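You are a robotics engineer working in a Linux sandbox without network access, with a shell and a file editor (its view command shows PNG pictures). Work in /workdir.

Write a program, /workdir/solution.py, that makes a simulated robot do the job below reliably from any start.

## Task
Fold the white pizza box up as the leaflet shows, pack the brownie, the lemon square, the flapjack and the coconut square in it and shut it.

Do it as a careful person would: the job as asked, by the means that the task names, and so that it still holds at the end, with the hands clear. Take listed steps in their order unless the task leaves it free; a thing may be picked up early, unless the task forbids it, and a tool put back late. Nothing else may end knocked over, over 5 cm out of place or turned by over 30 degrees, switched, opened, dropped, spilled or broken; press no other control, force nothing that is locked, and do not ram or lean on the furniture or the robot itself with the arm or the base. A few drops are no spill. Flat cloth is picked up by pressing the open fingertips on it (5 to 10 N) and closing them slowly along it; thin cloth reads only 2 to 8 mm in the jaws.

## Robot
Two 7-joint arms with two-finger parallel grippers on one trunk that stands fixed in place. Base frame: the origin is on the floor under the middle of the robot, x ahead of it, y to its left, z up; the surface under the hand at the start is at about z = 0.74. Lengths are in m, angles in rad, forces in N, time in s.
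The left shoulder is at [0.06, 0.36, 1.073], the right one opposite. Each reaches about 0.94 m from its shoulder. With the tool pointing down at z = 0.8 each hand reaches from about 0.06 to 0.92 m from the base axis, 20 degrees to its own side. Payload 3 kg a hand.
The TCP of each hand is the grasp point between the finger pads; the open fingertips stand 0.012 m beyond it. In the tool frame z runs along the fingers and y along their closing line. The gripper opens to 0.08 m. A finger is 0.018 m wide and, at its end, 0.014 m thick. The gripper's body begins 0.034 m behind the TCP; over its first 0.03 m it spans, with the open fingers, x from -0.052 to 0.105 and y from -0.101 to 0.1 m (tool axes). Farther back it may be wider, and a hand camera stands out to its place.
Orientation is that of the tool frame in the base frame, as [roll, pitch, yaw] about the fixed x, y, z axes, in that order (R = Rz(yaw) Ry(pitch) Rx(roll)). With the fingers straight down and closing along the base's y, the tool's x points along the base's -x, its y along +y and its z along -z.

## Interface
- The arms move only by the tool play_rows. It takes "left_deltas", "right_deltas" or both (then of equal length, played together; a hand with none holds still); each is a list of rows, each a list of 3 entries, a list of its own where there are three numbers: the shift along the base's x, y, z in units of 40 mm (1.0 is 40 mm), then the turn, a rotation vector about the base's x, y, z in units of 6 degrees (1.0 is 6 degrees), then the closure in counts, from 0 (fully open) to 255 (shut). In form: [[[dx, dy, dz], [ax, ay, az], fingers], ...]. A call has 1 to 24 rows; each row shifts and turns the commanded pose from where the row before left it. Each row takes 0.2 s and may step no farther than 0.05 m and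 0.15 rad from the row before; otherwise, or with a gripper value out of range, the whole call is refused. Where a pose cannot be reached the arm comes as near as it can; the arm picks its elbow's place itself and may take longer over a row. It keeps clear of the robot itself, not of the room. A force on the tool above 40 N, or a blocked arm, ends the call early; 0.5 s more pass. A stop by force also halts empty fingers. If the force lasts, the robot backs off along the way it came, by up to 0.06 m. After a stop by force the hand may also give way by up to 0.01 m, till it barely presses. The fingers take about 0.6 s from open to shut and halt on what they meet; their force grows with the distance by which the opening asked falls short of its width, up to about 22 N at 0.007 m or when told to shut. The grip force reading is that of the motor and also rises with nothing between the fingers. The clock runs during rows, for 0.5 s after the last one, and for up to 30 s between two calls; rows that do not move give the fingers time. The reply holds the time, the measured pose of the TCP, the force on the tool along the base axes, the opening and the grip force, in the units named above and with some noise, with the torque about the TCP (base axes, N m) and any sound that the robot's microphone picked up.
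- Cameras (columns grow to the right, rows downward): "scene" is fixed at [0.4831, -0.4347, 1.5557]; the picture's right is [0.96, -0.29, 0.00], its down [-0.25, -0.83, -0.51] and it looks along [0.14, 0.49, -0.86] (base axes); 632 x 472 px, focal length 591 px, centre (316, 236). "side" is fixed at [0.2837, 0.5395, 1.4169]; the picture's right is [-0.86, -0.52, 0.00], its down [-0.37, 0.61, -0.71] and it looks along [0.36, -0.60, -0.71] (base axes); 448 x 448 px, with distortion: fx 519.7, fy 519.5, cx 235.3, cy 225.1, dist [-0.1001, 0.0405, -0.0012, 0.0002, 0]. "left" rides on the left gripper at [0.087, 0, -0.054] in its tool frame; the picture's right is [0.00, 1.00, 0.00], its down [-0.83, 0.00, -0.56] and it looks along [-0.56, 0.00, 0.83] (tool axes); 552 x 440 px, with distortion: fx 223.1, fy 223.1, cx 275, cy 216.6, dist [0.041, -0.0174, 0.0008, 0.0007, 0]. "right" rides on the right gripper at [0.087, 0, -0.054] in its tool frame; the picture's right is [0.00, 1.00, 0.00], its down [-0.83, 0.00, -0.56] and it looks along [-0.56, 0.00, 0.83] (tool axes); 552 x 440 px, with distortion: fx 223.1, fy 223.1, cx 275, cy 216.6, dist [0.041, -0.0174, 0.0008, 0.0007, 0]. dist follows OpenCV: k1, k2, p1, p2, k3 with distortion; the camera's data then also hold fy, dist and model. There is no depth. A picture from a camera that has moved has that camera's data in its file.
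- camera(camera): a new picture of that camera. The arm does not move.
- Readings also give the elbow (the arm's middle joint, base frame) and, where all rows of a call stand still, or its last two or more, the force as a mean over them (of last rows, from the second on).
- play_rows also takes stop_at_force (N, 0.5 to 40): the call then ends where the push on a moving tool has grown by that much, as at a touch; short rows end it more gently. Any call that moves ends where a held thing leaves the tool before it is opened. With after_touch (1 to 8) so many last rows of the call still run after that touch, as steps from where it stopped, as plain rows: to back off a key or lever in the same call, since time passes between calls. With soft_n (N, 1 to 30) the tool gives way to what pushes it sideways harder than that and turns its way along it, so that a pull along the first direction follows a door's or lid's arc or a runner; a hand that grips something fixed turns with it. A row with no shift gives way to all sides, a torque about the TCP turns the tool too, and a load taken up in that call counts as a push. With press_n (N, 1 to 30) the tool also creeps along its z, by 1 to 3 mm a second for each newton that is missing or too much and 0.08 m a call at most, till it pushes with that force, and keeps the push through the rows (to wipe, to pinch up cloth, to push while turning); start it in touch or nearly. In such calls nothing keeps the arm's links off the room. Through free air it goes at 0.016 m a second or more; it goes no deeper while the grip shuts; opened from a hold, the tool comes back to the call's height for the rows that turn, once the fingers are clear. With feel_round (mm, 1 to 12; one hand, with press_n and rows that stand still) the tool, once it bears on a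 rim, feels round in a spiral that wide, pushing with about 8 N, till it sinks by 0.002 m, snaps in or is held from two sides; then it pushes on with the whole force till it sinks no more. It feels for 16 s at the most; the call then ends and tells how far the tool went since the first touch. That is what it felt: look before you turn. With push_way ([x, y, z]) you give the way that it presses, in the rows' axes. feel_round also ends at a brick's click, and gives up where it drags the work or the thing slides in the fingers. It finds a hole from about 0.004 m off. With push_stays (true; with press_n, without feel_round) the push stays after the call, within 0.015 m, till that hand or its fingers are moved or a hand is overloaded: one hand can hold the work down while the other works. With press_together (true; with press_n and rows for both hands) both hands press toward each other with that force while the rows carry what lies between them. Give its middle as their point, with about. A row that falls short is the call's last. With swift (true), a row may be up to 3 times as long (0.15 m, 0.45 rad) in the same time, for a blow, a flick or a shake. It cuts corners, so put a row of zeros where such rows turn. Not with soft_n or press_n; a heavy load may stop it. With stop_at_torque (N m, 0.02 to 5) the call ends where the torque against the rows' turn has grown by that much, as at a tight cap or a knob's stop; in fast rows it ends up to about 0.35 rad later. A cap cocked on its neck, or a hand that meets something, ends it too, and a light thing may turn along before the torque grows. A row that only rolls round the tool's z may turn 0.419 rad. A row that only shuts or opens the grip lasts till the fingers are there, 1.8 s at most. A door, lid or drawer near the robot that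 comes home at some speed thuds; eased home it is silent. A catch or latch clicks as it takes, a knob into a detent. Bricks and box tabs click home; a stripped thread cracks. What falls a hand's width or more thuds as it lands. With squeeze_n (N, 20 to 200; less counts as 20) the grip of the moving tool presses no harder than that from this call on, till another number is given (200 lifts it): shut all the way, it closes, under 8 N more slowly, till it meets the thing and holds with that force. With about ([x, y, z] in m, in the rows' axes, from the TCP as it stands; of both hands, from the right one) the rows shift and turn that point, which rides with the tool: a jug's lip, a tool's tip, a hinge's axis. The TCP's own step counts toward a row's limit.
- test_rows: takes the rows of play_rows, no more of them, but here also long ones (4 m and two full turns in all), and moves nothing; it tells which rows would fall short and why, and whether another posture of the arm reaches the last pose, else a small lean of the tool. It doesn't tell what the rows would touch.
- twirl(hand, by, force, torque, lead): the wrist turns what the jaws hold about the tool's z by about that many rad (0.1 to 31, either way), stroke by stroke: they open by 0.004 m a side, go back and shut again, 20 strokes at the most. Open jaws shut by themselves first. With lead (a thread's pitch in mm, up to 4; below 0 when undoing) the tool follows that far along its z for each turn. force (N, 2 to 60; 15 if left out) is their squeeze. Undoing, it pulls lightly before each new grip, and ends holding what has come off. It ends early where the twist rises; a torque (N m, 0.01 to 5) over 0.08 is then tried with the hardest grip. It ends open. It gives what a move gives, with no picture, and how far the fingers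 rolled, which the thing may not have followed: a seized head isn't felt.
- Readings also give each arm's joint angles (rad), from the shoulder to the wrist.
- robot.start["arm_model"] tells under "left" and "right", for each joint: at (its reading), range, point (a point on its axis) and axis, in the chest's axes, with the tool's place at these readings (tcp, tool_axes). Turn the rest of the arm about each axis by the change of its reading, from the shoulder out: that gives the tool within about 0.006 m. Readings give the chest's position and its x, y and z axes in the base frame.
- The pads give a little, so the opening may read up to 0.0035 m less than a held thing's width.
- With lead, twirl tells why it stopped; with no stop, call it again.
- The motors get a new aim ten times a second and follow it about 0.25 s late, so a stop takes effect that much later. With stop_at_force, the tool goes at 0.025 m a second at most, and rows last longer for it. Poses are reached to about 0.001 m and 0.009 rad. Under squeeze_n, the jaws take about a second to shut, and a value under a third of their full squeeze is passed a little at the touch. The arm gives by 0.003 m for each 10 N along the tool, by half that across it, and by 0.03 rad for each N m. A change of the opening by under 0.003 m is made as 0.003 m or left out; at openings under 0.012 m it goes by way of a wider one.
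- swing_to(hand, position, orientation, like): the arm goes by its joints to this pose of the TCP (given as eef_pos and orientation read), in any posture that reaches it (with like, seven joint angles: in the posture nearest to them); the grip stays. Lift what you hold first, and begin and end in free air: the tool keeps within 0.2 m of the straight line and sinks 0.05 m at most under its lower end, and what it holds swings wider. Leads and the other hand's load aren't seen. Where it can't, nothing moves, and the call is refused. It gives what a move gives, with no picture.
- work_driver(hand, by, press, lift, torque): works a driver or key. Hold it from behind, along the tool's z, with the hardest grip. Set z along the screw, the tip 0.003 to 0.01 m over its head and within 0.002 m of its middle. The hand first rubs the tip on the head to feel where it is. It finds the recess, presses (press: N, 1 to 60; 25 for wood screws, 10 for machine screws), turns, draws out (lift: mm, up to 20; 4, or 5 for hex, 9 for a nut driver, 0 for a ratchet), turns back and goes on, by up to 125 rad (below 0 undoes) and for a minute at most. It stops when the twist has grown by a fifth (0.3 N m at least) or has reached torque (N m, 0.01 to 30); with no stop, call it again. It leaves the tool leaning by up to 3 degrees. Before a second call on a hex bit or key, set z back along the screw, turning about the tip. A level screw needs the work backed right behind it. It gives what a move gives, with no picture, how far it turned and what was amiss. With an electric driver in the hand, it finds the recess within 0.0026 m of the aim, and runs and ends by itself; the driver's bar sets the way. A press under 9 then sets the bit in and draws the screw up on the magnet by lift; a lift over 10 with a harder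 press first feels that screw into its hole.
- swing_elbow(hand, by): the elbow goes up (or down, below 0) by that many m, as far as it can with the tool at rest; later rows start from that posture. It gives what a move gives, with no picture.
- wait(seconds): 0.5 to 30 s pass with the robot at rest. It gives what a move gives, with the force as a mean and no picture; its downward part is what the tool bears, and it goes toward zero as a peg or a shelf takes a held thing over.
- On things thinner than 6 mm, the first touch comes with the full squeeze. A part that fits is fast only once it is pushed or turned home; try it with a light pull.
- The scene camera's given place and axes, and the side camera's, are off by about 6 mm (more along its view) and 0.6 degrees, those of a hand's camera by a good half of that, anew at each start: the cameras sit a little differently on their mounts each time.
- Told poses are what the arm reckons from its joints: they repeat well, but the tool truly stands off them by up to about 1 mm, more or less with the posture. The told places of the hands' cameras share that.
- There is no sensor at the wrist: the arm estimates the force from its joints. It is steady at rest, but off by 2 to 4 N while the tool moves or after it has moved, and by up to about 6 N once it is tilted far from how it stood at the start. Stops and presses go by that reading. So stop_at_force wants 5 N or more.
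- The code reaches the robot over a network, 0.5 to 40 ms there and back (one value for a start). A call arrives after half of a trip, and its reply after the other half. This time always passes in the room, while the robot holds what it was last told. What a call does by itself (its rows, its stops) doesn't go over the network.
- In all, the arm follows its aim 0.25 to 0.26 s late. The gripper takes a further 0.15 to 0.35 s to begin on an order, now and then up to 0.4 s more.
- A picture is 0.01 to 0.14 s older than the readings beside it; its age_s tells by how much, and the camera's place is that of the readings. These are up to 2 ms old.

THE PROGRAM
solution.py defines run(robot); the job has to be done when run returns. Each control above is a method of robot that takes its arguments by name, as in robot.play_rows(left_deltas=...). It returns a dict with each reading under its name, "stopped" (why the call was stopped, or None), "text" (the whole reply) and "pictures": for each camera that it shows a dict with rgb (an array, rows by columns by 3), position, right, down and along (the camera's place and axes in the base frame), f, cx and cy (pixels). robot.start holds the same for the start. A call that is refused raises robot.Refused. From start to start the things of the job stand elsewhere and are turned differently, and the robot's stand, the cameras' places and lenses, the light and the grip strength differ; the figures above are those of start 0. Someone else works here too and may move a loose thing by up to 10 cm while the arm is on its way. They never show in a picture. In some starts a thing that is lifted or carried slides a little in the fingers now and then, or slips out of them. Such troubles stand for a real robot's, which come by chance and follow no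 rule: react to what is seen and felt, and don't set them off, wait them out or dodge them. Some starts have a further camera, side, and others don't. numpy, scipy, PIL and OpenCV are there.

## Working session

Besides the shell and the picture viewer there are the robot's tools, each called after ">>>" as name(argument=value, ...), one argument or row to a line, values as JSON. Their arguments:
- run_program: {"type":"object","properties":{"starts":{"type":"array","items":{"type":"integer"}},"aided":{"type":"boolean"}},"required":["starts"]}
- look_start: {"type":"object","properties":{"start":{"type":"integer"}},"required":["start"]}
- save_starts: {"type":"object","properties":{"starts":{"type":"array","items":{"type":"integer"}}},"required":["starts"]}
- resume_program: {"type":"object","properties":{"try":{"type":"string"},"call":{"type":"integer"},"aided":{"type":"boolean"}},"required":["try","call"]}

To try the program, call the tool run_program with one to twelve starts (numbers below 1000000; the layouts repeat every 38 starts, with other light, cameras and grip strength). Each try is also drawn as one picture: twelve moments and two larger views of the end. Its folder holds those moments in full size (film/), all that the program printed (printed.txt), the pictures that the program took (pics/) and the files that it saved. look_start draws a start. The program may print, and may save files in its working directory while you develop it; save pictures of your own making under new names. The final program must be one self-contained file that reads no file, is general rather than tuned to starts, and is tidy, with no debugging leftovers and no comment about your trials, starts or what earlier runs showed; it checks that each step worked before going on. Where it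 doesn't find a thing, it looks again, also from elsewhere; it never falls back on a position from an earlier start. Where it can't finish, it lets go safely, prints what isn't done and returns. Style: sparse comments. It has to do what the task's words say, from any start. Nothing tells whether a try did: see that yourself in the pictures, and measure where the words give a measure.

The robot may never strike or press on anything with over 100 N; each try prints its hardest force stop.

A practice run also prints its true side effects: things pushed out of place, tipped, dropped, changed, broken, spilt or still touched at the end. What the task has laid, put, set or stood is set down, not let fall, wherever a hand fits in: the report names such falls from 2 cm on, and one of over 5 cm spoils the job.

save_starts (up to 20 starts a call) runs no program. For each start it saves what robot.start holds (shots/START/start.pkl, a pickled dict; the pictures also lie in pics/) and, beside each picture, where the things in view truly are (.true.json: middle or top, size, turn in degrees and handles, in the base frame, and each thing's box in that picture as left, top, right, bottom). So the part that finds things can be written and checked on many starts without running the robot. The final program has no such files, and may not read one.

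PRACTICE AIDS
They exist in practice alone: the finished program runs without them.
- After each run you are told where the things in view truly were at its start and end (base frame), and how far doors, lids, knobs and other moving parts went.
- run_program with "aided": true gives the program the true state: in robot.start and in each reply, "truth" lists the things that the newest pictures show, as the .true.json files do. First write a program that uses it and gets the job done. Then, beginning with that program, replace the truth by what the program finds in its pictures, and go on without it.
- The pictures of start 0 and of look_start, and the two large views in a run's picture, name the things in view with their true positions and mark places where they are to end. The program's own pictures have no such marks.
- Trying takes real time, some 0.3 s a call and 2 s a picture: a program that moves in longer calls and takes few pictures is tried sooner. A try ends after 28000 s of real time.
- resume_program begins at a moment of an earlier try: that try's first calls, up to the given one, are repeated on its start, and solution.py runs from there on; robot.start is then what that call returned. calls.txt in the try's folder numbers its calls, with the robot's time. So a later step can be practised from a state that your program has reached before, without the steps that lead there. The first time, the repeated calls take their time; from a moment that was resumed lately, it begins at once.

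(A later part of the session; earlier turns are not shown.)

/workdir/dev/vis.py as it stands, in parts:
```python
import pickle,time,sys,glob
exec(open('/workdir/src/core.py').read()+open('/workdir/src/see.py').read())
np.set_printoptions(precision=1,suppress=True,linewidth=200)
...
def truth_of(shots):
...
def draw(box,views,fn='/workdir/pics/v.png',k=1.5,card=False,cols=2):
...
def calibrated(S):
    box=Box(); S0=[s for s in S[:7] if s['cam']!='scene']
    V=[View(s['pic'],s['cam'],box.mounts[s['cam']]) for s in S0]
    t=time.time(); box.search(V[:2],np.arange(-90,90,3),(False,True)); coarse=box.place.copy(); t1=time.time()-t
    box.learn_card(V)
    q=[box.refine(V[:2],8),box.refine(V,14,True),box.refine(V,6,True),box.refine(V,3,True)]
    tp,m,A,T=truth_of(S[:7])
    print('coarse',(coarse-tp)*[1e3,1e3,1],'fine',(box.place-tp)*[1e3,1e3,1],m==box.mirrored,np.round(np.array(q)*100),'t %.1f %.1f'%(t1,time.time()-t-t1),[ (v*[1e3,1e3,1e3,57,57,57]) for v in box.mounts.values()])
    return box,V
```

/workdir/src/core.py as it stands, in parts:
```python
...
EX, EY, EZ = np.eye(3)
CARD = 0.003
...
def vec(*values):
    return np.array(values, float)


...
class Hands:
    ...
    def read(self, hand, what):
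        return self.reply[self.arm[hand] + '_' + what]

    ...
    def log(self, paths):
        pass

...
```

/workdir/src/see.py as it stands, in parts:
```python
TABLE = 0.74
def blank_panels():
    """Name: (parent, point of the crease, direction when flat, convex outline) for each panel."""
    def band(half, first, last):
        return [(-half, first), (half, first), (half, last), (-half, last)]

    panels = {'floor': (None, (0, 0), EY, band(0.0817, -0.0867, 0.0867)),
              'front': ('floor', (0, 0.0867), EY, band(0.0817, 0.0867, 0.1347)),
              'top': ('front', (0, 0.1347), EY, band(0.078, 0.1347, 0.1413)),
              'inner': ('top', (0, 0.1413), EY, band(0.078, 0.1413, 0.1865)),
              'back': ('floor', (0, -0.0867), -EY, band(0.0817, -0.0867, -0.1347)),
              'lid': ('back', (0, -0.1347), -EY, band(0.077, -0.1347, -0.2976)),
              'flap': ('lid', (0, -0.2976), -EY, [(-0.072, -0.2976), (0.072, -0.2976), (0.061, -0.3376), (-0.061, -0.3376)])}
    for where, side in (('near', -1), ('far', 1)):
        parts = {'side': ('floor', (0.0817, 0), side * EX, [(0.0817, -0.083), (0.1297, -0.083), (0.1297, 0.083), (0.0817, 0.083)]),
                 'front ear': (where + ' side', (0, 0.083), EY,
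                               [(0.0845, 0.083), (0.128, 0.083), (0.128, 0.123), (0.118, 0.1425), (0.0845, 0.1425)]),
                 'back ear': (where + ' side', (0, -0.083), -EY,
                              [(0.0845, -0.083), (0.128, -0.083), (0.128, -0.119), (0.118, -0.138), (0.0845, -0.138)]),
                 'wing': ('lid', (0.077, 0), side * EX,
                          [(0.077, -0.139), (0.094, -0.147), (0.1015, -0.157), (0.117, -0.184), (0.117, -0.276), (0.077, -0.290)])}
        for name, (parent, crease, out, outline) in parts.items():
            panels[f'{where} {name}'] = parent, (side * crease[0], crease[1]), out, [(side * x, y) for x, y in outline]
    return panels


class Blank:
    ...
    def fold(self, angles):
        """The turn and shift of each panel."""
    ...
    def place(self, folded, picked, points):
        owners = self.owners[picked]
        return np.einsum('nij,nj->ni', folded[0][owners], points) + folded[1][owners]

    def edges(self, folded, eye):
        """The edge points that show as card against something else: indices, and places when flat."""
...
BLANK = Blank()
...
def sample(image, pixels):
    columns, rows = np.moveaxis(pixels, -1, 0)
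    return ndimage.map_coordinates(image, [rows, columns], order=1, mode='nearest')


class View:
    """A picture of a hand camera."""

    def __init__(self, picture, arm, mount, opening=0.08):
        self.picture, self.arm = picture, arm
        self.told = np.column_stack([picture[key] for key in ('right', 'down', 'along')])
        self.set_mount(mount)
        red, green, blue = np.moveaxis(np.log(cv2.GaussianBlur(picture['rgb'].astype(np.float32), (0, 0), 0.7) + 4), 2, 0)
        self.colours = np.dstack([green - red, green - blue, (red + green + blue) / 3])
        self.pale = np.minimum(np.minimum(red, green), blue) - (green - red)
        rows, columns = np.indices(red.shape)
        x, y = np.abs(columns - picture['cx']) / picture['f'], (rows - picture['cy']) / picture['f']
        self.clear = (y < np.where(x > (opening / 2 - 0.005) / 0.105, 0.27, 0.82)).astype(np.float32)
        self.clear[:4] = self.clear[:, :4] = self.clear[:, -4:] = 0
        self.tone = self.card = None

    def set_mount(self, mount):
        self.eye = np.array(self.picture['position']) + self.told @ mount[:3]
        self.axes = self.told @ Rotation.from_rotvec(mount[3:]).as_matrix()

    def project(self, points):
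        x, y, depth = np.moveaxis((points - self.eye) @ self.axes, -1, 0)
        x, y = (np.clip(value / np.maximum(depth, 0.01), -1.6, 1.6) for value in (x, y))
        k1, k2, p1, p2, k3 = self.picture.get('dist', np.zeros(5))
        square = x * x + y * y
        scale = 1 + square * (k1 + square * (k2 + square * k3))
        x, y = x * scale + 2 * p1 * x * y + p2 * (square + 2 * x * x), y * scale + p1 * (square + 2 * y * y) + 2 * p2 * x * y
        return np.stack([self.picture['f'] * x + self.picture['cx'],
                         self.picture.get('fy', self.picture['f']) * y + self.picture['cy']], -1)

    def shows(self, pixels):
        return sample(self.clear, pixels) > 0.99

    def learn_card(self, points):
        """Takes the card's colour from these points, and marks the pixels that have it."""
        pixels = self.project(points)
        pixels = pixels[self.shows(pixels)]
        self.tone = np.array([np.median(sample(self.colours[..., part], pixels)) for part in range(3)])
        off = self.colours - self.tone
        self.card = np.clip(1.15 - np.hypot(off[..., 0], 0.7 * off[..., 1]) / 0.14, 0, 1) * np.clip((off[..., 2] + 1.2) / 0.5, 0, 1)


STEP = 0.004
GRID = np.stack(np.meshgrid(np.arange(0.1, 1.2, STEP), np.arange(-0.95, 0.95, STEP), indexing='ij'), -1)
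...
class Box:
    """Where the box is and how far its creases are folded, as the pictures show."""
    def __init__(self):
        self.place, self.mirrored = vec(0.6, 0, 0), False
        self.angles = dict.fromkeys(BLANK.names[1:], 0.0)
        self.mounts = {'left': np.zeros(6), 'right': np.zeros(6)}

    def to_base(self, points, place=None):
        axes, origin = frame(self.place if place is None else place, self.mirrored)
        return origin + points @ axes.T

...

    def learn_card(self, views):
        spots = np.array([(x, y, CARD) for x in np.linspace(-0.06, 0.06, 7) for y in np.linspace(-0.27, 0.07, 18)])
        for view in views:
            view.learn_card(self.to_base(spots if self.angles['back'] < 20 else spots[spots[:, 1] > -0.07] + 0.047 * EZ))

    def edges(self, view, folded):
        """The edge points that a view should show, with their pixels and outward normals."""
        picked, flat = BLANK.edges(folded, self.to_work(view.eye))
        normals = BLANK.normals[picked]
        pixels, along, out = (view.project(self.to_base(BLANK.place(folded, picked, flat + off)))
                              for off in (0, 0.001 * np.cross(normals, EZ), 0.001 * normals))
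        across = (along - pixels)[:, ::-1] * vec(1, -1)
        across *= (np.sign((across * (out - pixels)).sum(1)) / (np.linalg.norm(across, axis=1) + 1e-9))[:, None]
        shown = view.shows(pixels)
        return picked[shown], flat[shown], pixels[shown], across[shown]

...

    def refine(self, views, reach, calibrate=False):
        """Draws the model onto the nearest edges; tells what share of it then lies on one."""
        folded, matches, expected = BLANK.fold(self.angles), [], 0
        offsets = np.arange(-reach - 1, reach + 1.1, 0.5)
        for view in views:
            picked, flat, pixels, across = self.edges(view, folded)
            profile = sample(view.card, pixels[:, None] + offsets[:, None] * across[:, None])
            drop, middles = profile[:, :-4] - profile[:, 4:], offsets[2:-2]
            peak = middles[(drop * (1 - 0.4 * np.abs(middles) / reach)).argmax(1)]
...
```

View /workdir/pics/v.png

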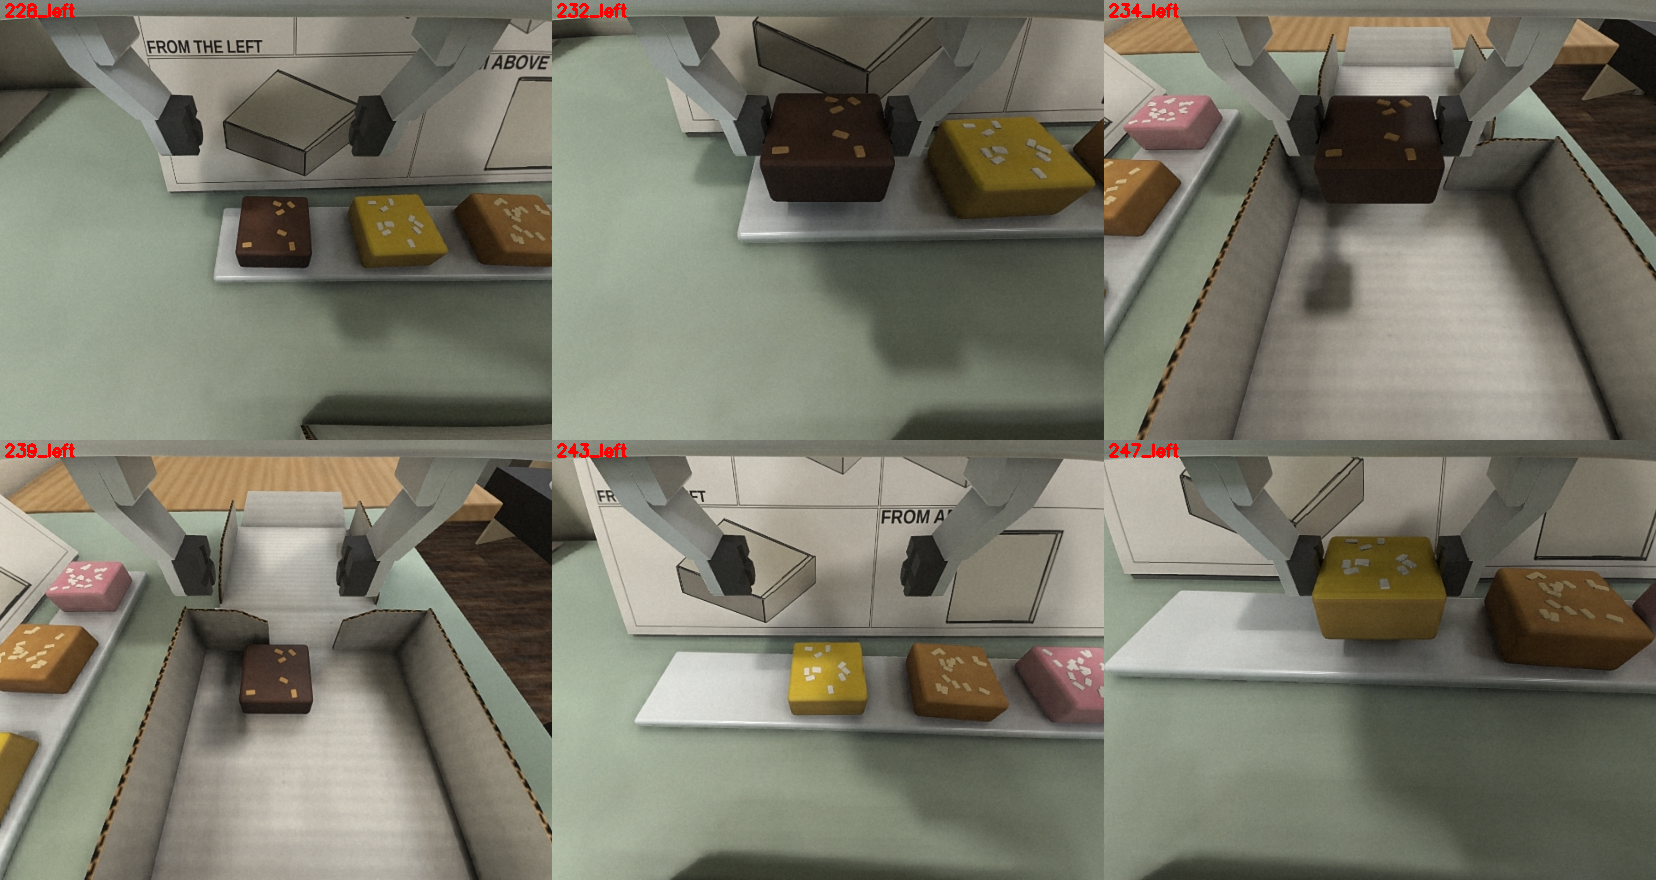

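```bash
cd /workdir; cat > dev/t_col.py <<'EOF'
exec(open('/workdir/dev/vis.py').read())
import json
np.set_printoptions(precision=2)
D={}
for st in range(38):
    s=pickle.load(open(f'/workdir/shots/{st}/start.pkl','rb'))
    T={}
    for f in glob.glob(f'/workdir/shots/{st}/pics/*.true.json'):
        j=json.load(open(f)); j=j if isinstance(j,list) else j.get('things',j)
        for t in j: T[t['name']]=t
    tp,m,A,_=truth_of([dict(truth=list(T.values()))])
    box=Box(); box.place,box.mirrored=tp,m
    for arm in ('left','right'):
        v=View(s['pictures'][arm],arm,np.zeros(6))
        spots=box.to_base(np.array([(x,y,CARD) for x in np.linspace(-.06,.06,7) for y in np.linspace(-.27,.07,18)]))
        if v.shows(v.project(spots)).sum()<30: continue
        v.learn_card(spots); D.setdefault('card',[]).append(v.tone)
        def get(n,P):
            px=v.project(P); px=px[v.shows(px)]
            if len(px)>len(P)*.7: D.setdefault(n,[]).append(np.array([np.median(sample(v.colours[...,c],px)) for c in range(3)])-v.tone)
        g=np.array([(x,y,0) for x in np.linspace(-1,1,7) for y in np.linspace(-1,1,7)])
        for n in ('brownie','lemon square','flapjack','coconut square'):
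            if n in T: get(n,np.array(T[n]['centre'])+g*.016+.011*EZ)
        if 'stick holder' in T:
            L=np.array(T['stick holder']['centre'][:2])+(-.075,-.038)
            get('wood',vec(L[0]-.05,L[1]-.8,.74)+g*.04); get('floor',vec(L[0]-.18,L[1]-.3,.74)+g*.03)
            get('green',vec(L[0]+.12,L[1]-.66,.74)+g*.02); get('green2',vec(L[0]-.09,L[1]+.05,.74)+g*.02)
for n,a in D.items():
    a=np.array(a); print(n.ljust(15),len(a),*[np.percentile(a[:,c],[0,10,50,90,100]) for c in range(3)])
EOF
python3 dev/t_col.py
```

```text
card            76 [-0.11 -0.07 -0.03  0.01  0.05] [0.01 0.04 0.08 0.12 0.15] [4.79 5.02 5.17 5.35 5.49]
brownie         52 [-0.33 -0.32 -0.29 -0.27 -0.18] [0.18 0.19 0.21 0.23 0.26] [-1.42 -1.31 -1.13 -0.99 -0.78]
lemon square    39 [-0.16 -0.14 -0.13 -0.12 -0.1 ] [0.59 0.63 0.69 0.82 0.88] [-0.58 -0.44 -0.33 -0.17  0.02]
flapjack        43 [-0.26 -0.25 -0.23 -0.21 -0.2 ] [0.36 0.4  0.42 0.45 0.46] [-0.68 -0.55 -0.46 -0.23 -0.06]
coconut square  52 [-0.26 -0.24 -0.22 -0.2  -0.12] [-0.08 -0.07 -0.06 -0.05 -0.04] [-0.18 -0.17 -0.09  0.1   0.29]
wood            17 [-0.22 -0.21 -0.2  -0.19 -0.18] [0.26 0.26 0.3  0.32 0.33] [-0.5  -0.44 -0.33 -0.22  0.06]
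green           19 [0.   0.09 0.1  0.1  0.11] [-0.    0.05  0.06  0.07  0.07] [-0.23 -0.22 -0.16  0.    0.26]
floor           10 [-0.22 -0.22 -0.2  -0.18 -0.18] [0.12 0.13 0.15 0.18 0.18] [-1.72 -1.65 -1.62 -1.41 -1.38]
green2          13 [0.08 0.08 0.09 0.09 0.1 ] [0.02 0.03 0.04 0.05 0.06] [-0.25 -0.2  -0.08  0.04  0.2 ]
```

```bash
cd /workdir; python3 - <<'EOF'
import re
s=open('src/see.py').read()
s=s.replace("""                 'wing': ('lid',""","""                 'tab': ('inner', (0, 0.1865), EY, [(0.027, 0.1865), (0.060, 0.1865), (0.060, 0.1898), (0.027, 0.1898)]),
                 'wing': ('lid',""")
a=s.index('class View:'); b=s.index('STEP = 0.004')
s=s[:a]+'''class View:
    """A picture of a hand camera."""

    def __init__(self, picture, arm, mount, opening=0.08):
        self.picture, self.arm = picture, arm
        self.told = np.column_stack([picture[key] for key in ('right', 'down', 'along')])
        self.set_mount(mount)
        self.rgb = cv2.GaussianBlur(picture['rgb'].astype(np.float32), (0, 0), 0.7)
        red, green, blue = np.moveaxis(np.log(self.rgb + 4), 2, 0)
        self.colours = np.dstack([green - red, green - blue, (red + green + blue) / 3])
        self.pale = np.minimum(np.minimum(red, green), blue) - (green - red)
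        rows, columns = np.indices(red.shape)
        x, y = np.abs(columns - picture['cx']) / picture['f'], (rows - picture['cy']) / picture['f']
        self.clear = (y < np.where(x > (opening / 2 - 0.005) / 0.105, 0.25, 0.82)).astype(np.float32)
        self.clear[:4] = self.clear[:, :4] = self.clear[:, -4:] = 0
        self.tints = self.card = None

    def set_mount(self, mount):
        self.eye = np.array(self.picture['position']) + self.told @ mount[:3]
        self.axes = self.told @ Rotation.from_rotvec(mount[3:]).as_matrix()

    def set_white(self, white):
        """Gives each pixel its colour against the card's, and its likeness to card."""
        self.tints = self.colours - white
        alike = np.clip(1.25 - np.hypot(self.tints[..., 0], 0.6 * self.tints[..., 1]) / 0.085, 0, 1)
        glare = np.clip((self.rgb.min(2) - 222) / 15, 0, 1)
        self.card = np.maximum(alike * np.clip((self.tints[..., 2] + 1.3) / 0.4, 0, 1), glare)

    def project(self, points):
        x, y, depth = np.moveaxis((points - self.eye) @ self.axes, -1, 0)
        x, y = (np.clip(value / np.maximum(depth, 0.01), -1.6, 1.6) for value in (x, y))
        k1, k2, p1, p2, k3 = self.picture.get('dist', np.zeros(5))
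        square = x * x + y * y
        scale = 1 + square * (k1 + square * (k2 + square * k3))
        x, y = x * scale + 2 * p1 * x * y + p2 * (square + 2 * x * x), y * scale + p1 * (square + 2 * y * y) + 2 * p2 * x * y
        return np.stack([self.picture['f'] * x + self.picture['cx'],
                         self.picture.get('fy', self.picture['f']) * y + self.picture['cy']], -1)

    def locate(self, pixel, height):
        """Roughly the point at this height over the table that a pixel shows."""
        ray = self.axes @ vec(*(pixel - vec(self.picture['cx'], self.picture['cy'])), self.picture['f'])
        return self.eye + ray * (TABLE + height - self.eye[2]) / min(ray[2], -1)

    def shows(self, pixels):
        return sample(self.clear, pixels) > 0.99

    def colour_at(self, points):
        pixels = self.project(points)
        return np.column_stack([sample(self.colours[..., part], pixels[self.shows(pixels)]) for part in range(3)])


'''+s[b:]
s=s.replace('''        self.angles = dict.fromkeys(BLANK.names[1:], 0.0)
''','''        self.angles = dict.fromkeys(BLANK.names, 0.0)
''')
s=s.replace('''        self.mounts = {'left': np.zeros(6), 'right': np.zeros(6)}
''','''        self.mounts = {'left': np.zeros(6), 'right': np.zeros(6)}
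        self.whites = {}
''')
a=s.index('    def learn_card(self, views):'); b=s.index('    def edges(self, view, folded):')
s=s[:a]+'''    def learn_white(self, views):
        """Takes each camera's white from the flat blank."""
        spots = self.to_base(np.array([(x, y, CARD) for x in np.linspace(-0.06, 0.06, 7) for y in np.linspace(-0.27, 0.15, 22)]))
        for arm in self.mounts:
            colours = np.vstack([view.colour_at(spots) for view in views if view.arm == arm])
            if len(colours) < 20:
                colours = np.vstack([view.colour_at(spots) for view in views])
            self.whites[arm] = np.median(colours[colours[:, 2] <= np.percentile(colours[:, 2], 70)], 0)
        for view in views:
            view.set_white(self.whites[view.arm])

'''+s[b:]
a=s.index('    def refine(')
s=s[:a]+'''    def matches(self, view, folded, reach):
        """The edge points that a view should show, each with the nearest edge in the picture."""
        picked, flat, pixels, across = self.edges(view, folded)
        offsets = np.arange(-reach - 3, reach + 3.1, 0.5)
        lines, middles = pixels[:, None] + offsets[:, None] * across[:, None], offsets[2:-2]
        card = sample(view.card, lines)
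        drop = (card[:, :-4] - card[:, 4:]) * (np.abs(middles) <= reach)
        peak = middles[(drop * (1 - 0.4 * np.abs(middles) / reach)).argmax(1)]
        rgb = np.array([sample(view.rgb[..., part], lines) for part in range(3)])
        weights = ((rgb[..., :-4] - rgb[..., 4:]) ** 2).sum(0) * (np.abs(middles - peak[:, None]) < 2.1) + 1e-9
        targets = pixels + (weights @ middles / weights.sum(1))[:, None] * across
        good = drop.max(1) > 0.3
        return len(picked), (view, picked[good], flat[good], targets[good], across[good])

    def refine(self, views, reach, calibrate=False):
        """Draws the model onto the nearest edges; tells what share of it then lies on one."""
        expected, matches = zip(*[self.matches(view, BLANK.fold(self.angles), reach) for view in views])
        names = [name for name, angle in self.angles.items() if angle]
        mounts = list(self.mounts) if calibrate else []
        prior = np.concatenate([self.place, [self.angles[name] for name in names], np.zeros(6 * len(mounts))])
        start = np.concatenate([prior[:3 + len(names)], *[self.mounts[arm] for arm in mounts]])
        spread = np.concatenate([[0.02, 0.02, 6], np.full(len(names), 2.0), *[[0.002] * 3 + [0.004] * 3 for _ in mounts]])

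        def misses(steps):
            values = prior + steps * spread
            self.place = values[:3]
            self.angles.update(zip(names, values[3:]))
            self.mounts.update(zip(mounts, values[3 + len(names):].reshape(-1, 6)))
            folded, out = BLANK.fold(self.angles), []
            for view, picked, flat, targets, across in matches:
                view.set_mount(self.mounts[view.arm])
                out.append(((view.project(self.to_base(BLANK.place(folded, picked, flat))) - targets) * across).sum(1))
            return np.concatenate(out)

        def robust(steps):
            off, scale = misses(steps), max(reach / 6, 0.5)
            return np.concatenate([np.sign(off) * np.sqrt(np.log1p((off / scale) ** 2)), steps])

        fit = optimize.least_squares(robust, (start - prior) / spread, max_nfev=8)
        return (np.abs(misses(fit.x)) < 1.5).sum() / max(sum(expected), 1)
'''
open('src/see.py','w').write(s)
v=open('dev/vis.py').read().replace('box.learn_card(V)','box.learn_white(V)')
open('dev/vis.py','w').write(v)
EOF
cat > dev/t1.py <<'EOF'
exec(open('/workdir/dev/vis.py').read())
for st in (4,2,9,28,25):
    S=pickle.load(open(f'/workdir/runs/049_start{st}/shots.pkl','rb'))
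    box,V=calibrated(S)
draw(box,V[2:],card=True,k=1.4)
EOF
python3 dev/t1.py
```

```text
coarse [ 7.  8. -1.] fine [ 0.2  2.2 -0.5] True [54. 89. 92. 91.] t 1.9 0.6 [array([-3.2,  0.5,  1.6,  0. , -0.2,  0.1]), array([ 1.1, -2. , -3. ,  0.2, -0. ,  0.1])]
coarse [-2.  3.  0.] fine [ 0.1  0.7 -0.2] True [90. 92. 95. 95.] t 1.9 0.6 [array([-1.9,  1.1,  2.7, -0. ,  0.2, -0.4]), array([ 1.1,  4.4,  4. , -0.3, -0.1, -0.3])]
coarse [-4.  5. -1.] fine [-0.1  0.6  0.3] True [77. 81. 92. 92.] t 1.7 0.4 [array([ 2.3,  0. , -9.2, -0.1,  0.1, -0.2]), array([-1.7,  3.8, -0. , -0.4, -0.2,  0.1])]
coarse [4. 2. 0.] fine [ 1.1 -0.  -0.3] True [69. 87. 88. 88.] t 1.6 0.4 [array([ 1.5, -1.2, -2.3, -0.2,  0.1, -0.2]), array([ 0.4,  0.1, -5.9,  0.4, -0.1, -0.4])]
coarse [ 7.  2. -1.] fine [-1.   2.3 -0.4] True [66. 85. 88. 85.] t 1.6 0.4 [array([ 0.1,  0.3,  2.1,  0.1, -0.2, -0.2]), array([ 5.8, -4.1, -1.8,  0.3, -0.4,  0.4])]
```

View /workdir/pics/v.png

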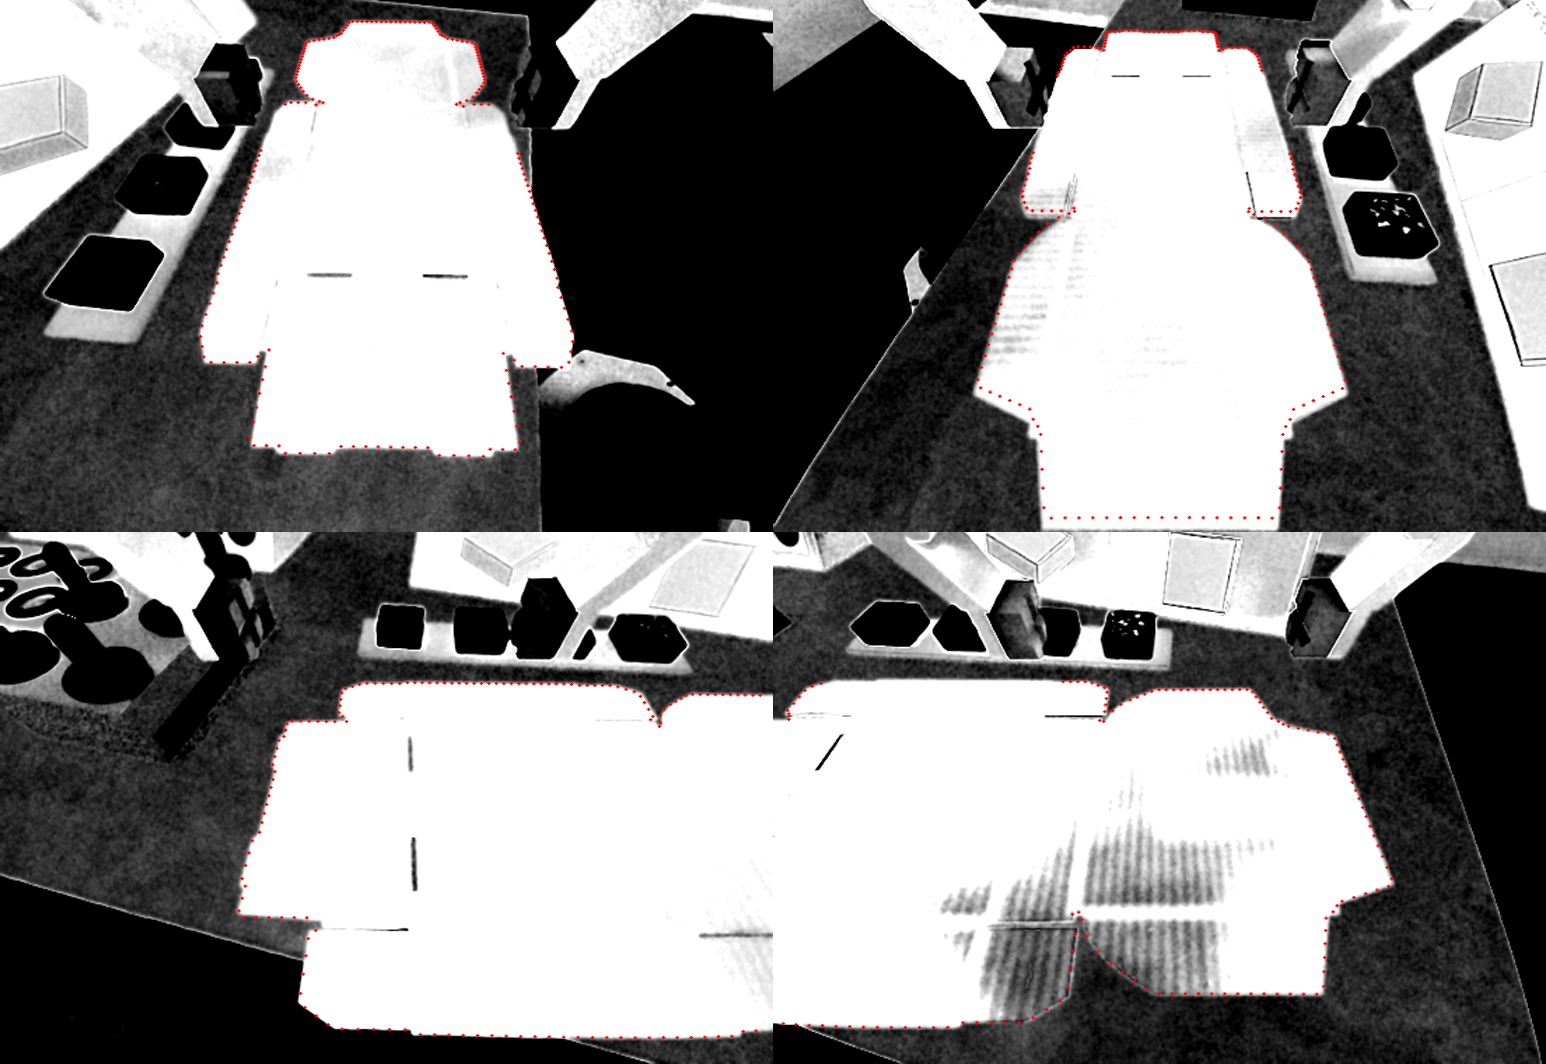

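```bash
cd /workdir; cat > dev/t1.py <<'EOF'
exec(open('/workdir/dev/vis.py').read())
for st in (4,2,9,28,25):
    S=pickle.load(open(f'/workdir/runs/049_start{st}/shots.pkl','rb'))
    box,V=calibrated(S)
    tp=truth_of(S[:7])[0]
    for r in (20,14,10,6,3):
        q=box.refine(V,r,True)
    print('   again',(box.place-tp)*[1e3,1e3,1],round(q*100),[ (v*[1e3,1e3,1e3,57,57,57]) for v in box.mounts.values()], [s['pic'].get('age_s') for s in S[:7]])
    F=BLANK.fold(box.angles); out=[]
    for v in V:
        n,(_,p,flat,t,a)=box.matches(v,F,14)
        r=((v.project(box.to_base(BLANK.place(F,p,flat)))-t)*a).sum(1)
        out.append('%d/%d %.1f(%.1f)'%(len(p),n,np.median(r),np.percentile(np.abs(r),90)))
    print('   ',*out)
EOF
python3 dev/t1.py; grep -n "travel\|survey" runs/049_start25/log.txt | head -8 | cut -c1-250
```

```text
coarse [ 7.  8. -1.] fine [ 0.2  2.2 -0.5] True [54. 89. 92. 91.] t 3.5 0.9 [array([-3.2,  0.5,  1.6,  0. , -0.2,  0.1]), array([ 1.1, -2. , -3. ,  0.2, -0. ,  0.1])]
   again [ 0.2  2.2 -0.5] 91 [array([-3.2,  0.5,  1.6,  0. , -0.2,  0.1]), array([ 1.2, -2.1, -3. ,  0.2, -0. ,  0.1])] [0.031, 0.048, 0.046, 0.026, 0.042, 0.035, 0.019]
    176/179 -0.1(0.8) 118/125 -0.3(1.0) 186/196 -0.1(0.7) 157/167 -0.3(2.9) 123/126 0.1(0.9) 136/138 0.1(1.0)
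coarse [-2.  3.  0.] fine [ 0.1  0.7 -0.2] True [90. 92. 95. 95.] t 2.0 0.5 [array([-1.9,  1.1,  2.7, -0. ,  0.2, -0.4]), array([ 1.1,  4.4,  4. , -0.3, -0.1, -0.3])]
   again [ 0.1  0.7 -0.2] 95 [array([-1.9,  1.1,  2.7, -0. ,  0.2, -0.4]), array([ 1.1,  4.4,  4. , -0.3, -0.1, -0.3])] [0.024, 0.015, 0.047, 0.036, 0.018, 0.046, 0.027]
    118/120 0.1(0.6) 160/162 -0.0(0.6) 189/195 0.0(0.7) 158/164 -0.1(1.0) 139/141 0.0(0.9) 158/159 -0.0(0.7)
coarse [-4.  5. -1.] fine [-0.1  0.6  0.3] True [77. 81. 92. 92.] t 2.2 0.5 [array([ 2.3,  0. , -9.2, -0.1,  0.1, -0.2]), array([-1.7,  3.8, -0. , -0.4, -0.2,  0.1])]
   again [-0.1  0.6  0.3] 92 [array([ 2.3,  0. , -9.2, -0.1,  0.1, -0.2]), array([-1.7,  3.8, -0. , -0.4, -0.2,  0.1])] [0.033, 0.031, 0.047, 0.034, 0.031, 0.042, 0.03]
    65/65 0.0(1.2) 191/194 -0.1(0.8) 190/198 0.0(1.1) 160/168 -0.2(1.1) 140/143 -0.1(1.3) 155/159 0.1(1.8)
coarse [4. 2. 0.] fine [ 1.1 -0.  -0.3] True [69. 87. 88. 88.] t 1.9 0.4 [array([ 1.5, -1.2, -2.3, -0.2,  0.1, -0.2]), array([ 0.4,  0.1, -5.9,  0.4, -0.1, -0.4])]
   again [ 1.1 -0.  -0.3] 88 [array([ 1.5, -1.1, -2.3, -0.2,  0.1, -0.2]), array([ 0.4,  0.1, -5.9,  0.4, -0.1, -0.4])] [0.102, 0.098, 0.112, 0.1, 0.1, 0.082, 0.083]
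    178/182 -0.1(1.7) 103/104 -0.3(1.3) 192/197 -0.1(1.2) 161/166 0.1(1.6) 124/126 0.1(1.7) 154/160 -0.1(2.0)
coarse [ 7.  2. -1.] fine [-1.   2.3 -0.4] True [66. 85. 88. 85.] t 1.6 0.6 [array([ 0.1,  0.3,  2.1,  0.1, -0.2, -0.2]), array([ 5.8, -4.1, -1.8,  0.3, -0.4,  0.4])]
   again [ 1.5  0.5 -0.5] 85 [array([ 2.5,  2.2,  3.3,  0.1, -0.3, -0.1]), array([ 3.3, -2.2, -0.9,  0.3, -0.4,  0.4])] [0.088, 0.093, 0.1, 0.094, 0.099, 0.078, 0.083]
    80/86 -0.4(3.0) 181/185 -0.1(0.8) 185/196 0.0(0.7) 156/165 0.2(1.1) 136/140 -0.2(4.7) 112/130 -0.2(0.8)
1:1 1s survey F[499.7 219.1 269.6] e[-0.1 -0.4 -0.2] F[ 2.2 -0.4  0.3] o80.0 B[ 499.7 -250.5  269.9] e[-0.1 -0.3 -0.1] F[2.1 0.3 0.3] o80.0    box[617 -68   2] -167 t0 
2:5 5s survey F[  0.  100.3 159.4] e[-0.   0.1 -0.3] F[ 0.4 -0.1  0.2] o80.0 B[   0.6 -210.5  159.6] e[ 0.3 -0.2 -0.2] F[0.2 0.6 0.8] o80.0    box[0 0 2] -167 t0 
3:8 8s look/survey F[-20.1 100.3 150.1] e[-0.1  0.1  0.1] F[ 1.3 -2.5  0. ] o80.0 B[ -19.7 -189.7  150. ] e[0.1 0.1 0. ] F[ 0.3 -0.5  1.1] o80.0    box[0 0 2] -167 t0 
81:[('727', 'run'), ('404', 'roll_front'), ('196', 'travel'), ('143', 'play')] <run_path>.Trouble: stopped in row 4 (left hand): the force on the tool passed its limit at 40 N (the readings are from after the stop); the commanded pose is now the meas
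```

```bash
cd /workdir; cat > dev/t1.py <<'EOF'
exec(open('/workdir/dev/vis.py').read())
for st in (25,4,9):
    S=pickle.load(open(f'/workdir/runs/049_start{st}/shots.pkl','rb'))
    box,V=calibrated(S)
    tp,_,A,T=truth_of(S[:7]); print({k:v for k,v in A.items() if abs(v)>.05}, T['white pizza box'])
    F=BLANK.fold(box.angles)
    for v in sorted(V,key=lambda v:v.arm):
        m=box.mounts[v.arm].copy()
        for reach in (16,10,5):
            v.set_mount(m); n,(_,p,flat,t,a)=box.matches(v,F,reach)
            def res(x):
                v.set_mount(x); return ((v.project(box.to_base(BLANK.place(F,p,flat)))-t)*a).sum(1)
            m=optimize.least_squares(lambda x:np.concatenate([res(x),x/([.01]*3+[.01]*3)]),m,loss='cauchy',f_scale=reach/6,x_scale=.001).x
        print('  ',v.arm,m*[1e3,1e3,1e3,57,57,57],len(p),np.percentile(np.abs(res(m)),[50,90]))
EOF
python3 dev/t1.py
```

```text
coarse [ 7.  2. -1.] fine [-1.   2.3 -0.4] True [66. 85. 88. 85.] t 1.9 0.4 [array([ 0.1,  0.3,  2.1,  0.1, -0.2, -0.2]), array([ 5.8, -4.1, -1.8,  0.3, -0.4,  0.4])]
{'back': -0.1, 'lid': 0.1} {'name': 'white pizza box', 'centre': [0.617, -0.068, 0.742], 'size': [0.163, 0.173, 0.003], 'yaw': -167.0, 'tilt': 0, 'foot_top_z': [0.74, 0.743]}
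   left [-1.   1.2 -0.2  0.1 -0.1 -0.1] 84 [0.2 0.8]
   left [ 0.3  0.5  2.1  0.1 -0.2 -0.2] 184 [0.2 0.5]
   left [-0.3 -1.6  2.2 -0.2 -0.1 -0.2] 138 [0.2 0.9]
   right [ 6.9 -5.4 -1.6  0.2 -0.5  0.5] 181 [0.1 0.5]
   right [ 4.   1.5  0.2  0.4 -0.2  0.5] 156 [0.2 0.7]
   right [ 6.3 -2.5 -1.9  0.6 -0.4  0.4] 110 [0.2 0.5]
coarse [ 7.  8. -1.] fine [ 0.2  2.2 -0.5] True [54. 89. 92. 91.] t 1.5 0.4 [array([-3.2,  0.5,  1.6,  0. , -0.2,  0.1]), array([ 1.1, -2. , -3. ,  0.2, -0. ,  0.1])]
{} {'name': 'white pizza box', 'centre': [0.633, 0.098, 0.741], 'size': [0.163, 0.173, 0.003], 'yaw': 148.0, 'tilt': 0, 'foot_top_z': [0.74, 0.743]}
   left [-2.5 -1.5  3.5 -0.3 -0.4  0.1] 175 [0.2 0.5]
   left [-3.3  0.9  1.6  0.1 -0.2  0.2] 186 [0.2 0.5]
   left [-3.2 -1.3  1.8 -0.3 -0.3  0.1] 124 [0.2 1. ]
   right [ 0.2 -1.6 -1.3  0.2  0.2  0.3] 120 [0.1 0.5]
   right [ 0.7  1.5 -0.5  0.4  0.   0.1] 161 [0.3 0.8]
   right [ 1.3 -2.3 -3.4  0.1 -0.  -0. ] 131 [0.2 0.6]
coarse [-4.  5. -1.] fine [-0.1  0.6  0.3] True [77. 81. 92. 92.] t 1.5 0.4 [array([ 2.3,  0. , -9.2, -0.1,  0.1, -0.2]), array([-1.7,  3.8, -0. , -0.4, -0.2,  0.1])]
{} {'name': 'white pizza box', 'centre': [0.596, -0.155, 0.741], 'size': [0.163, 0.173, 0.003], 'yaw': 157.0, 'tilt': 0, 'foot_top_z': [0.74, 0.743]}
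   left [ 5.6  0.9 -7.5 -0.1 -0.2 -0.1] 65 [0.1 0.4]
   left [ 3.   1.  -9.4  0.1  0.  -0.2] 186 [0.2 0.8]
   left [ 2.2 -1.6 -8.9 -0.3  0.2 -0.1] 136 [0.1 0.8]
   right [-0.9  3.6  0.3 -0.5 -0.2 -0. ] 191 [0.2 0.6]
   right [-2.8  4.6  0.4 -0.2  0.   0.1] 156 [0.3 0.8]
   right [-0.8  5.  -0.7 -0.2 -0.2  0.1] 152 [0.2 0.8]
```

```bash
cd /workdir; python3 - <<'EOF'
s=open('src/see.py').read()
a=s.index('    def refine(')
s=s[:a]+'''    def refine(self, views, reach, calibrate=False):
        """Draws the model onto the nearest edges; tells what share of it then lies on one."""
        expected, matches = zip(*[self.matches(view, BLANK.fold(self.angles), reach) for view in views])
        names = [name for name, angle in self.angles.items() if angle]
        arms = list(self.mounts) if calibrate else []
        # Value, expected value and spread of all that is fitted; a view's sway stands for the arm's own errors.
        parts = [(self.place, self.place, vec(0.02, 0.02, 6))]
        parts += [(vec(self.angles[name]), vec(self.angles[name]), vec(2.0)) for name in names]
        parts += [(view.sway, np.zeros(3), np.full(3, 0.0005)) for view in views]
        parts += [(self.mounts[arm], np.zeros(6), np.repeat([0.003, 0.004], 3)) for arm in arms]
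        start, prior, spread = map(np.concatenate, zip(*parts))
        cuts = np.cumsum([len(part[0]) for part in parts])[:-1]

        def misses(steps):
            values = iter(np.split(prior + steps * spread, cuts))
            self.place = next(values)
            self.angles.update({name: next(values)[0] for name in names})
            for view in views:
                view.sway = next(values)
            self.mounts.update({arm: next(values) for arm in arms})
            folded, out = BLANK.fold(self.angles), []
            for view, picked, flat, targets, across in matches:
                view.set_mount(self.mounts[view.arm])
                out.append(((view.project(self.to_base(BLANK.place(folded, picked, flat))) - targets) * across).sum(1))
            return np.concatenate(out)

        def robust(steps):
            off, scale = misses(steps), max(reach / 6, 0.5)
            return np.concatenate([np.sign(off) * np.sqrt(np.log1p((off / scale) ** 2)), steps])

        fit = optimize.least_squares(robust, (start - prior) / spread, max_nfev=8)
        return (np.abs(misses(fit.x)) < 1.5).sum() / max(sum(expected), 1)
'''
s=s.replace("""        self.picture, self.arm = picture, arm
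""","""        self.picture, self.arm, self.sway = picture, arm, np.zeros(3)
""").replace("+ self.told @ mount[:3]\n","+ self.told @ mount[:3] + self.sway\n")
open('src/see.py','w').write(s)
EOF
cat > dev/t1.py <<'EOF'
exec(open('/workdir/dev/vis.py').read())
for st in (4,2,9,28,25):
    S=pickle.load(open(f'/workdir/runs/049_start{st}/shots.pkl','rb'))
    box,V=calibrated(S); print('    ',*[v.sway*1e3 for v in V])
EOF
python3 dev/t1.py
```

```text
coarse [ 7.  8. -1.] fine [ 0.1  1.5 -0.4] True [84. 93. 95. 95.] t 1.7 0.7 [array([-3.5,  0.8,  2. ,  0. , -0.2,  0. ]), array([-0.1,  0.3, -1.9,  0.4,  0.1, -0.1])]
     [ 0.1 -0.3 -0.5] [ 0.5  0.2 -0.1] [ 0.6 -0.7  0.2] [ 0.6  0.4 -0.5] [-0.7 -0.4  0.3] [-1.   0.7  0.5]
coarse [-2.  3.  0.] fine [ 0.5  0.6 -0.4] True [93. 92. 96. 96.] t 1.3 0.7 [array([-1.3,  1.4,  2.7, -0. ,  0.1, -0.3]), array([ 0.7,  4.5,  4.2, -0.2, -0. , -0.2])]
     [0.1 0.2 0.4] [ 0.  -0.3 -0.4] [ 0.3  0.4 -0.3] [-0.5  0.4  0.1] [ 0.5 -0.5 -0.2] [-0.4 -0.1  0.2]
coarse [-4.  5. -1.] fine [-0.3  0.1  0.3] True [90. 83. 93. 94.] t 1.3 0.7 [array([ 2.7,  0.9, -8.9, -0. ,  0.1, -0.2]), array([-1.7,  4.6, -0.2, -0.2, -0.2,  0.1])]
     [0.4 0.8 0.3] [ 0.5 -0.3 -0.1] [-0.1 -0.1  0.2] [-0.1 -0.3 -0.5] [-0.9 -0.4 -0.4] [0.1 0.4 0.5]
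coarse [4. 2. 0.] fine [ 0.7  0.2 -0.3] True [86. 88. 91. 91.] t 1.4 0.8 [array([ 2.4, -2.5, -1.9, -0.3, -0.1, -0.3]), array([ 1.5,  1.1, -6. ,  0.5, -0.3, -0.5])]
     [ 0.   0.2 -1.1] [ 0.8 -0.1  0.6] [-0.4  0.1 -0.3] [0.3 0.4 0.5] [-0.8 -0.1 -0.3] [ 0.  -0.4  0.6]
coarse [ 7.  2. -1.] fine [ 0.1  1.4 -0.2] True [83. 89. 92. 92.] t 1.4 1.2 [array([-1. ,  1. ,  2.1,  0.1, -0.1, -0.4]), array([ 3.4, -1.4, -0.7,  0.4, -0.2,  0.2])]
     [-0.4 -1.1  0.9] [-0.6 -0.1 -0.4] [ 1.6 -0.3 -0.4] [0.2 1.3 0.7] [ 0.1 -0.4 -0.5] [-0.9  0.5 -0.3]
```

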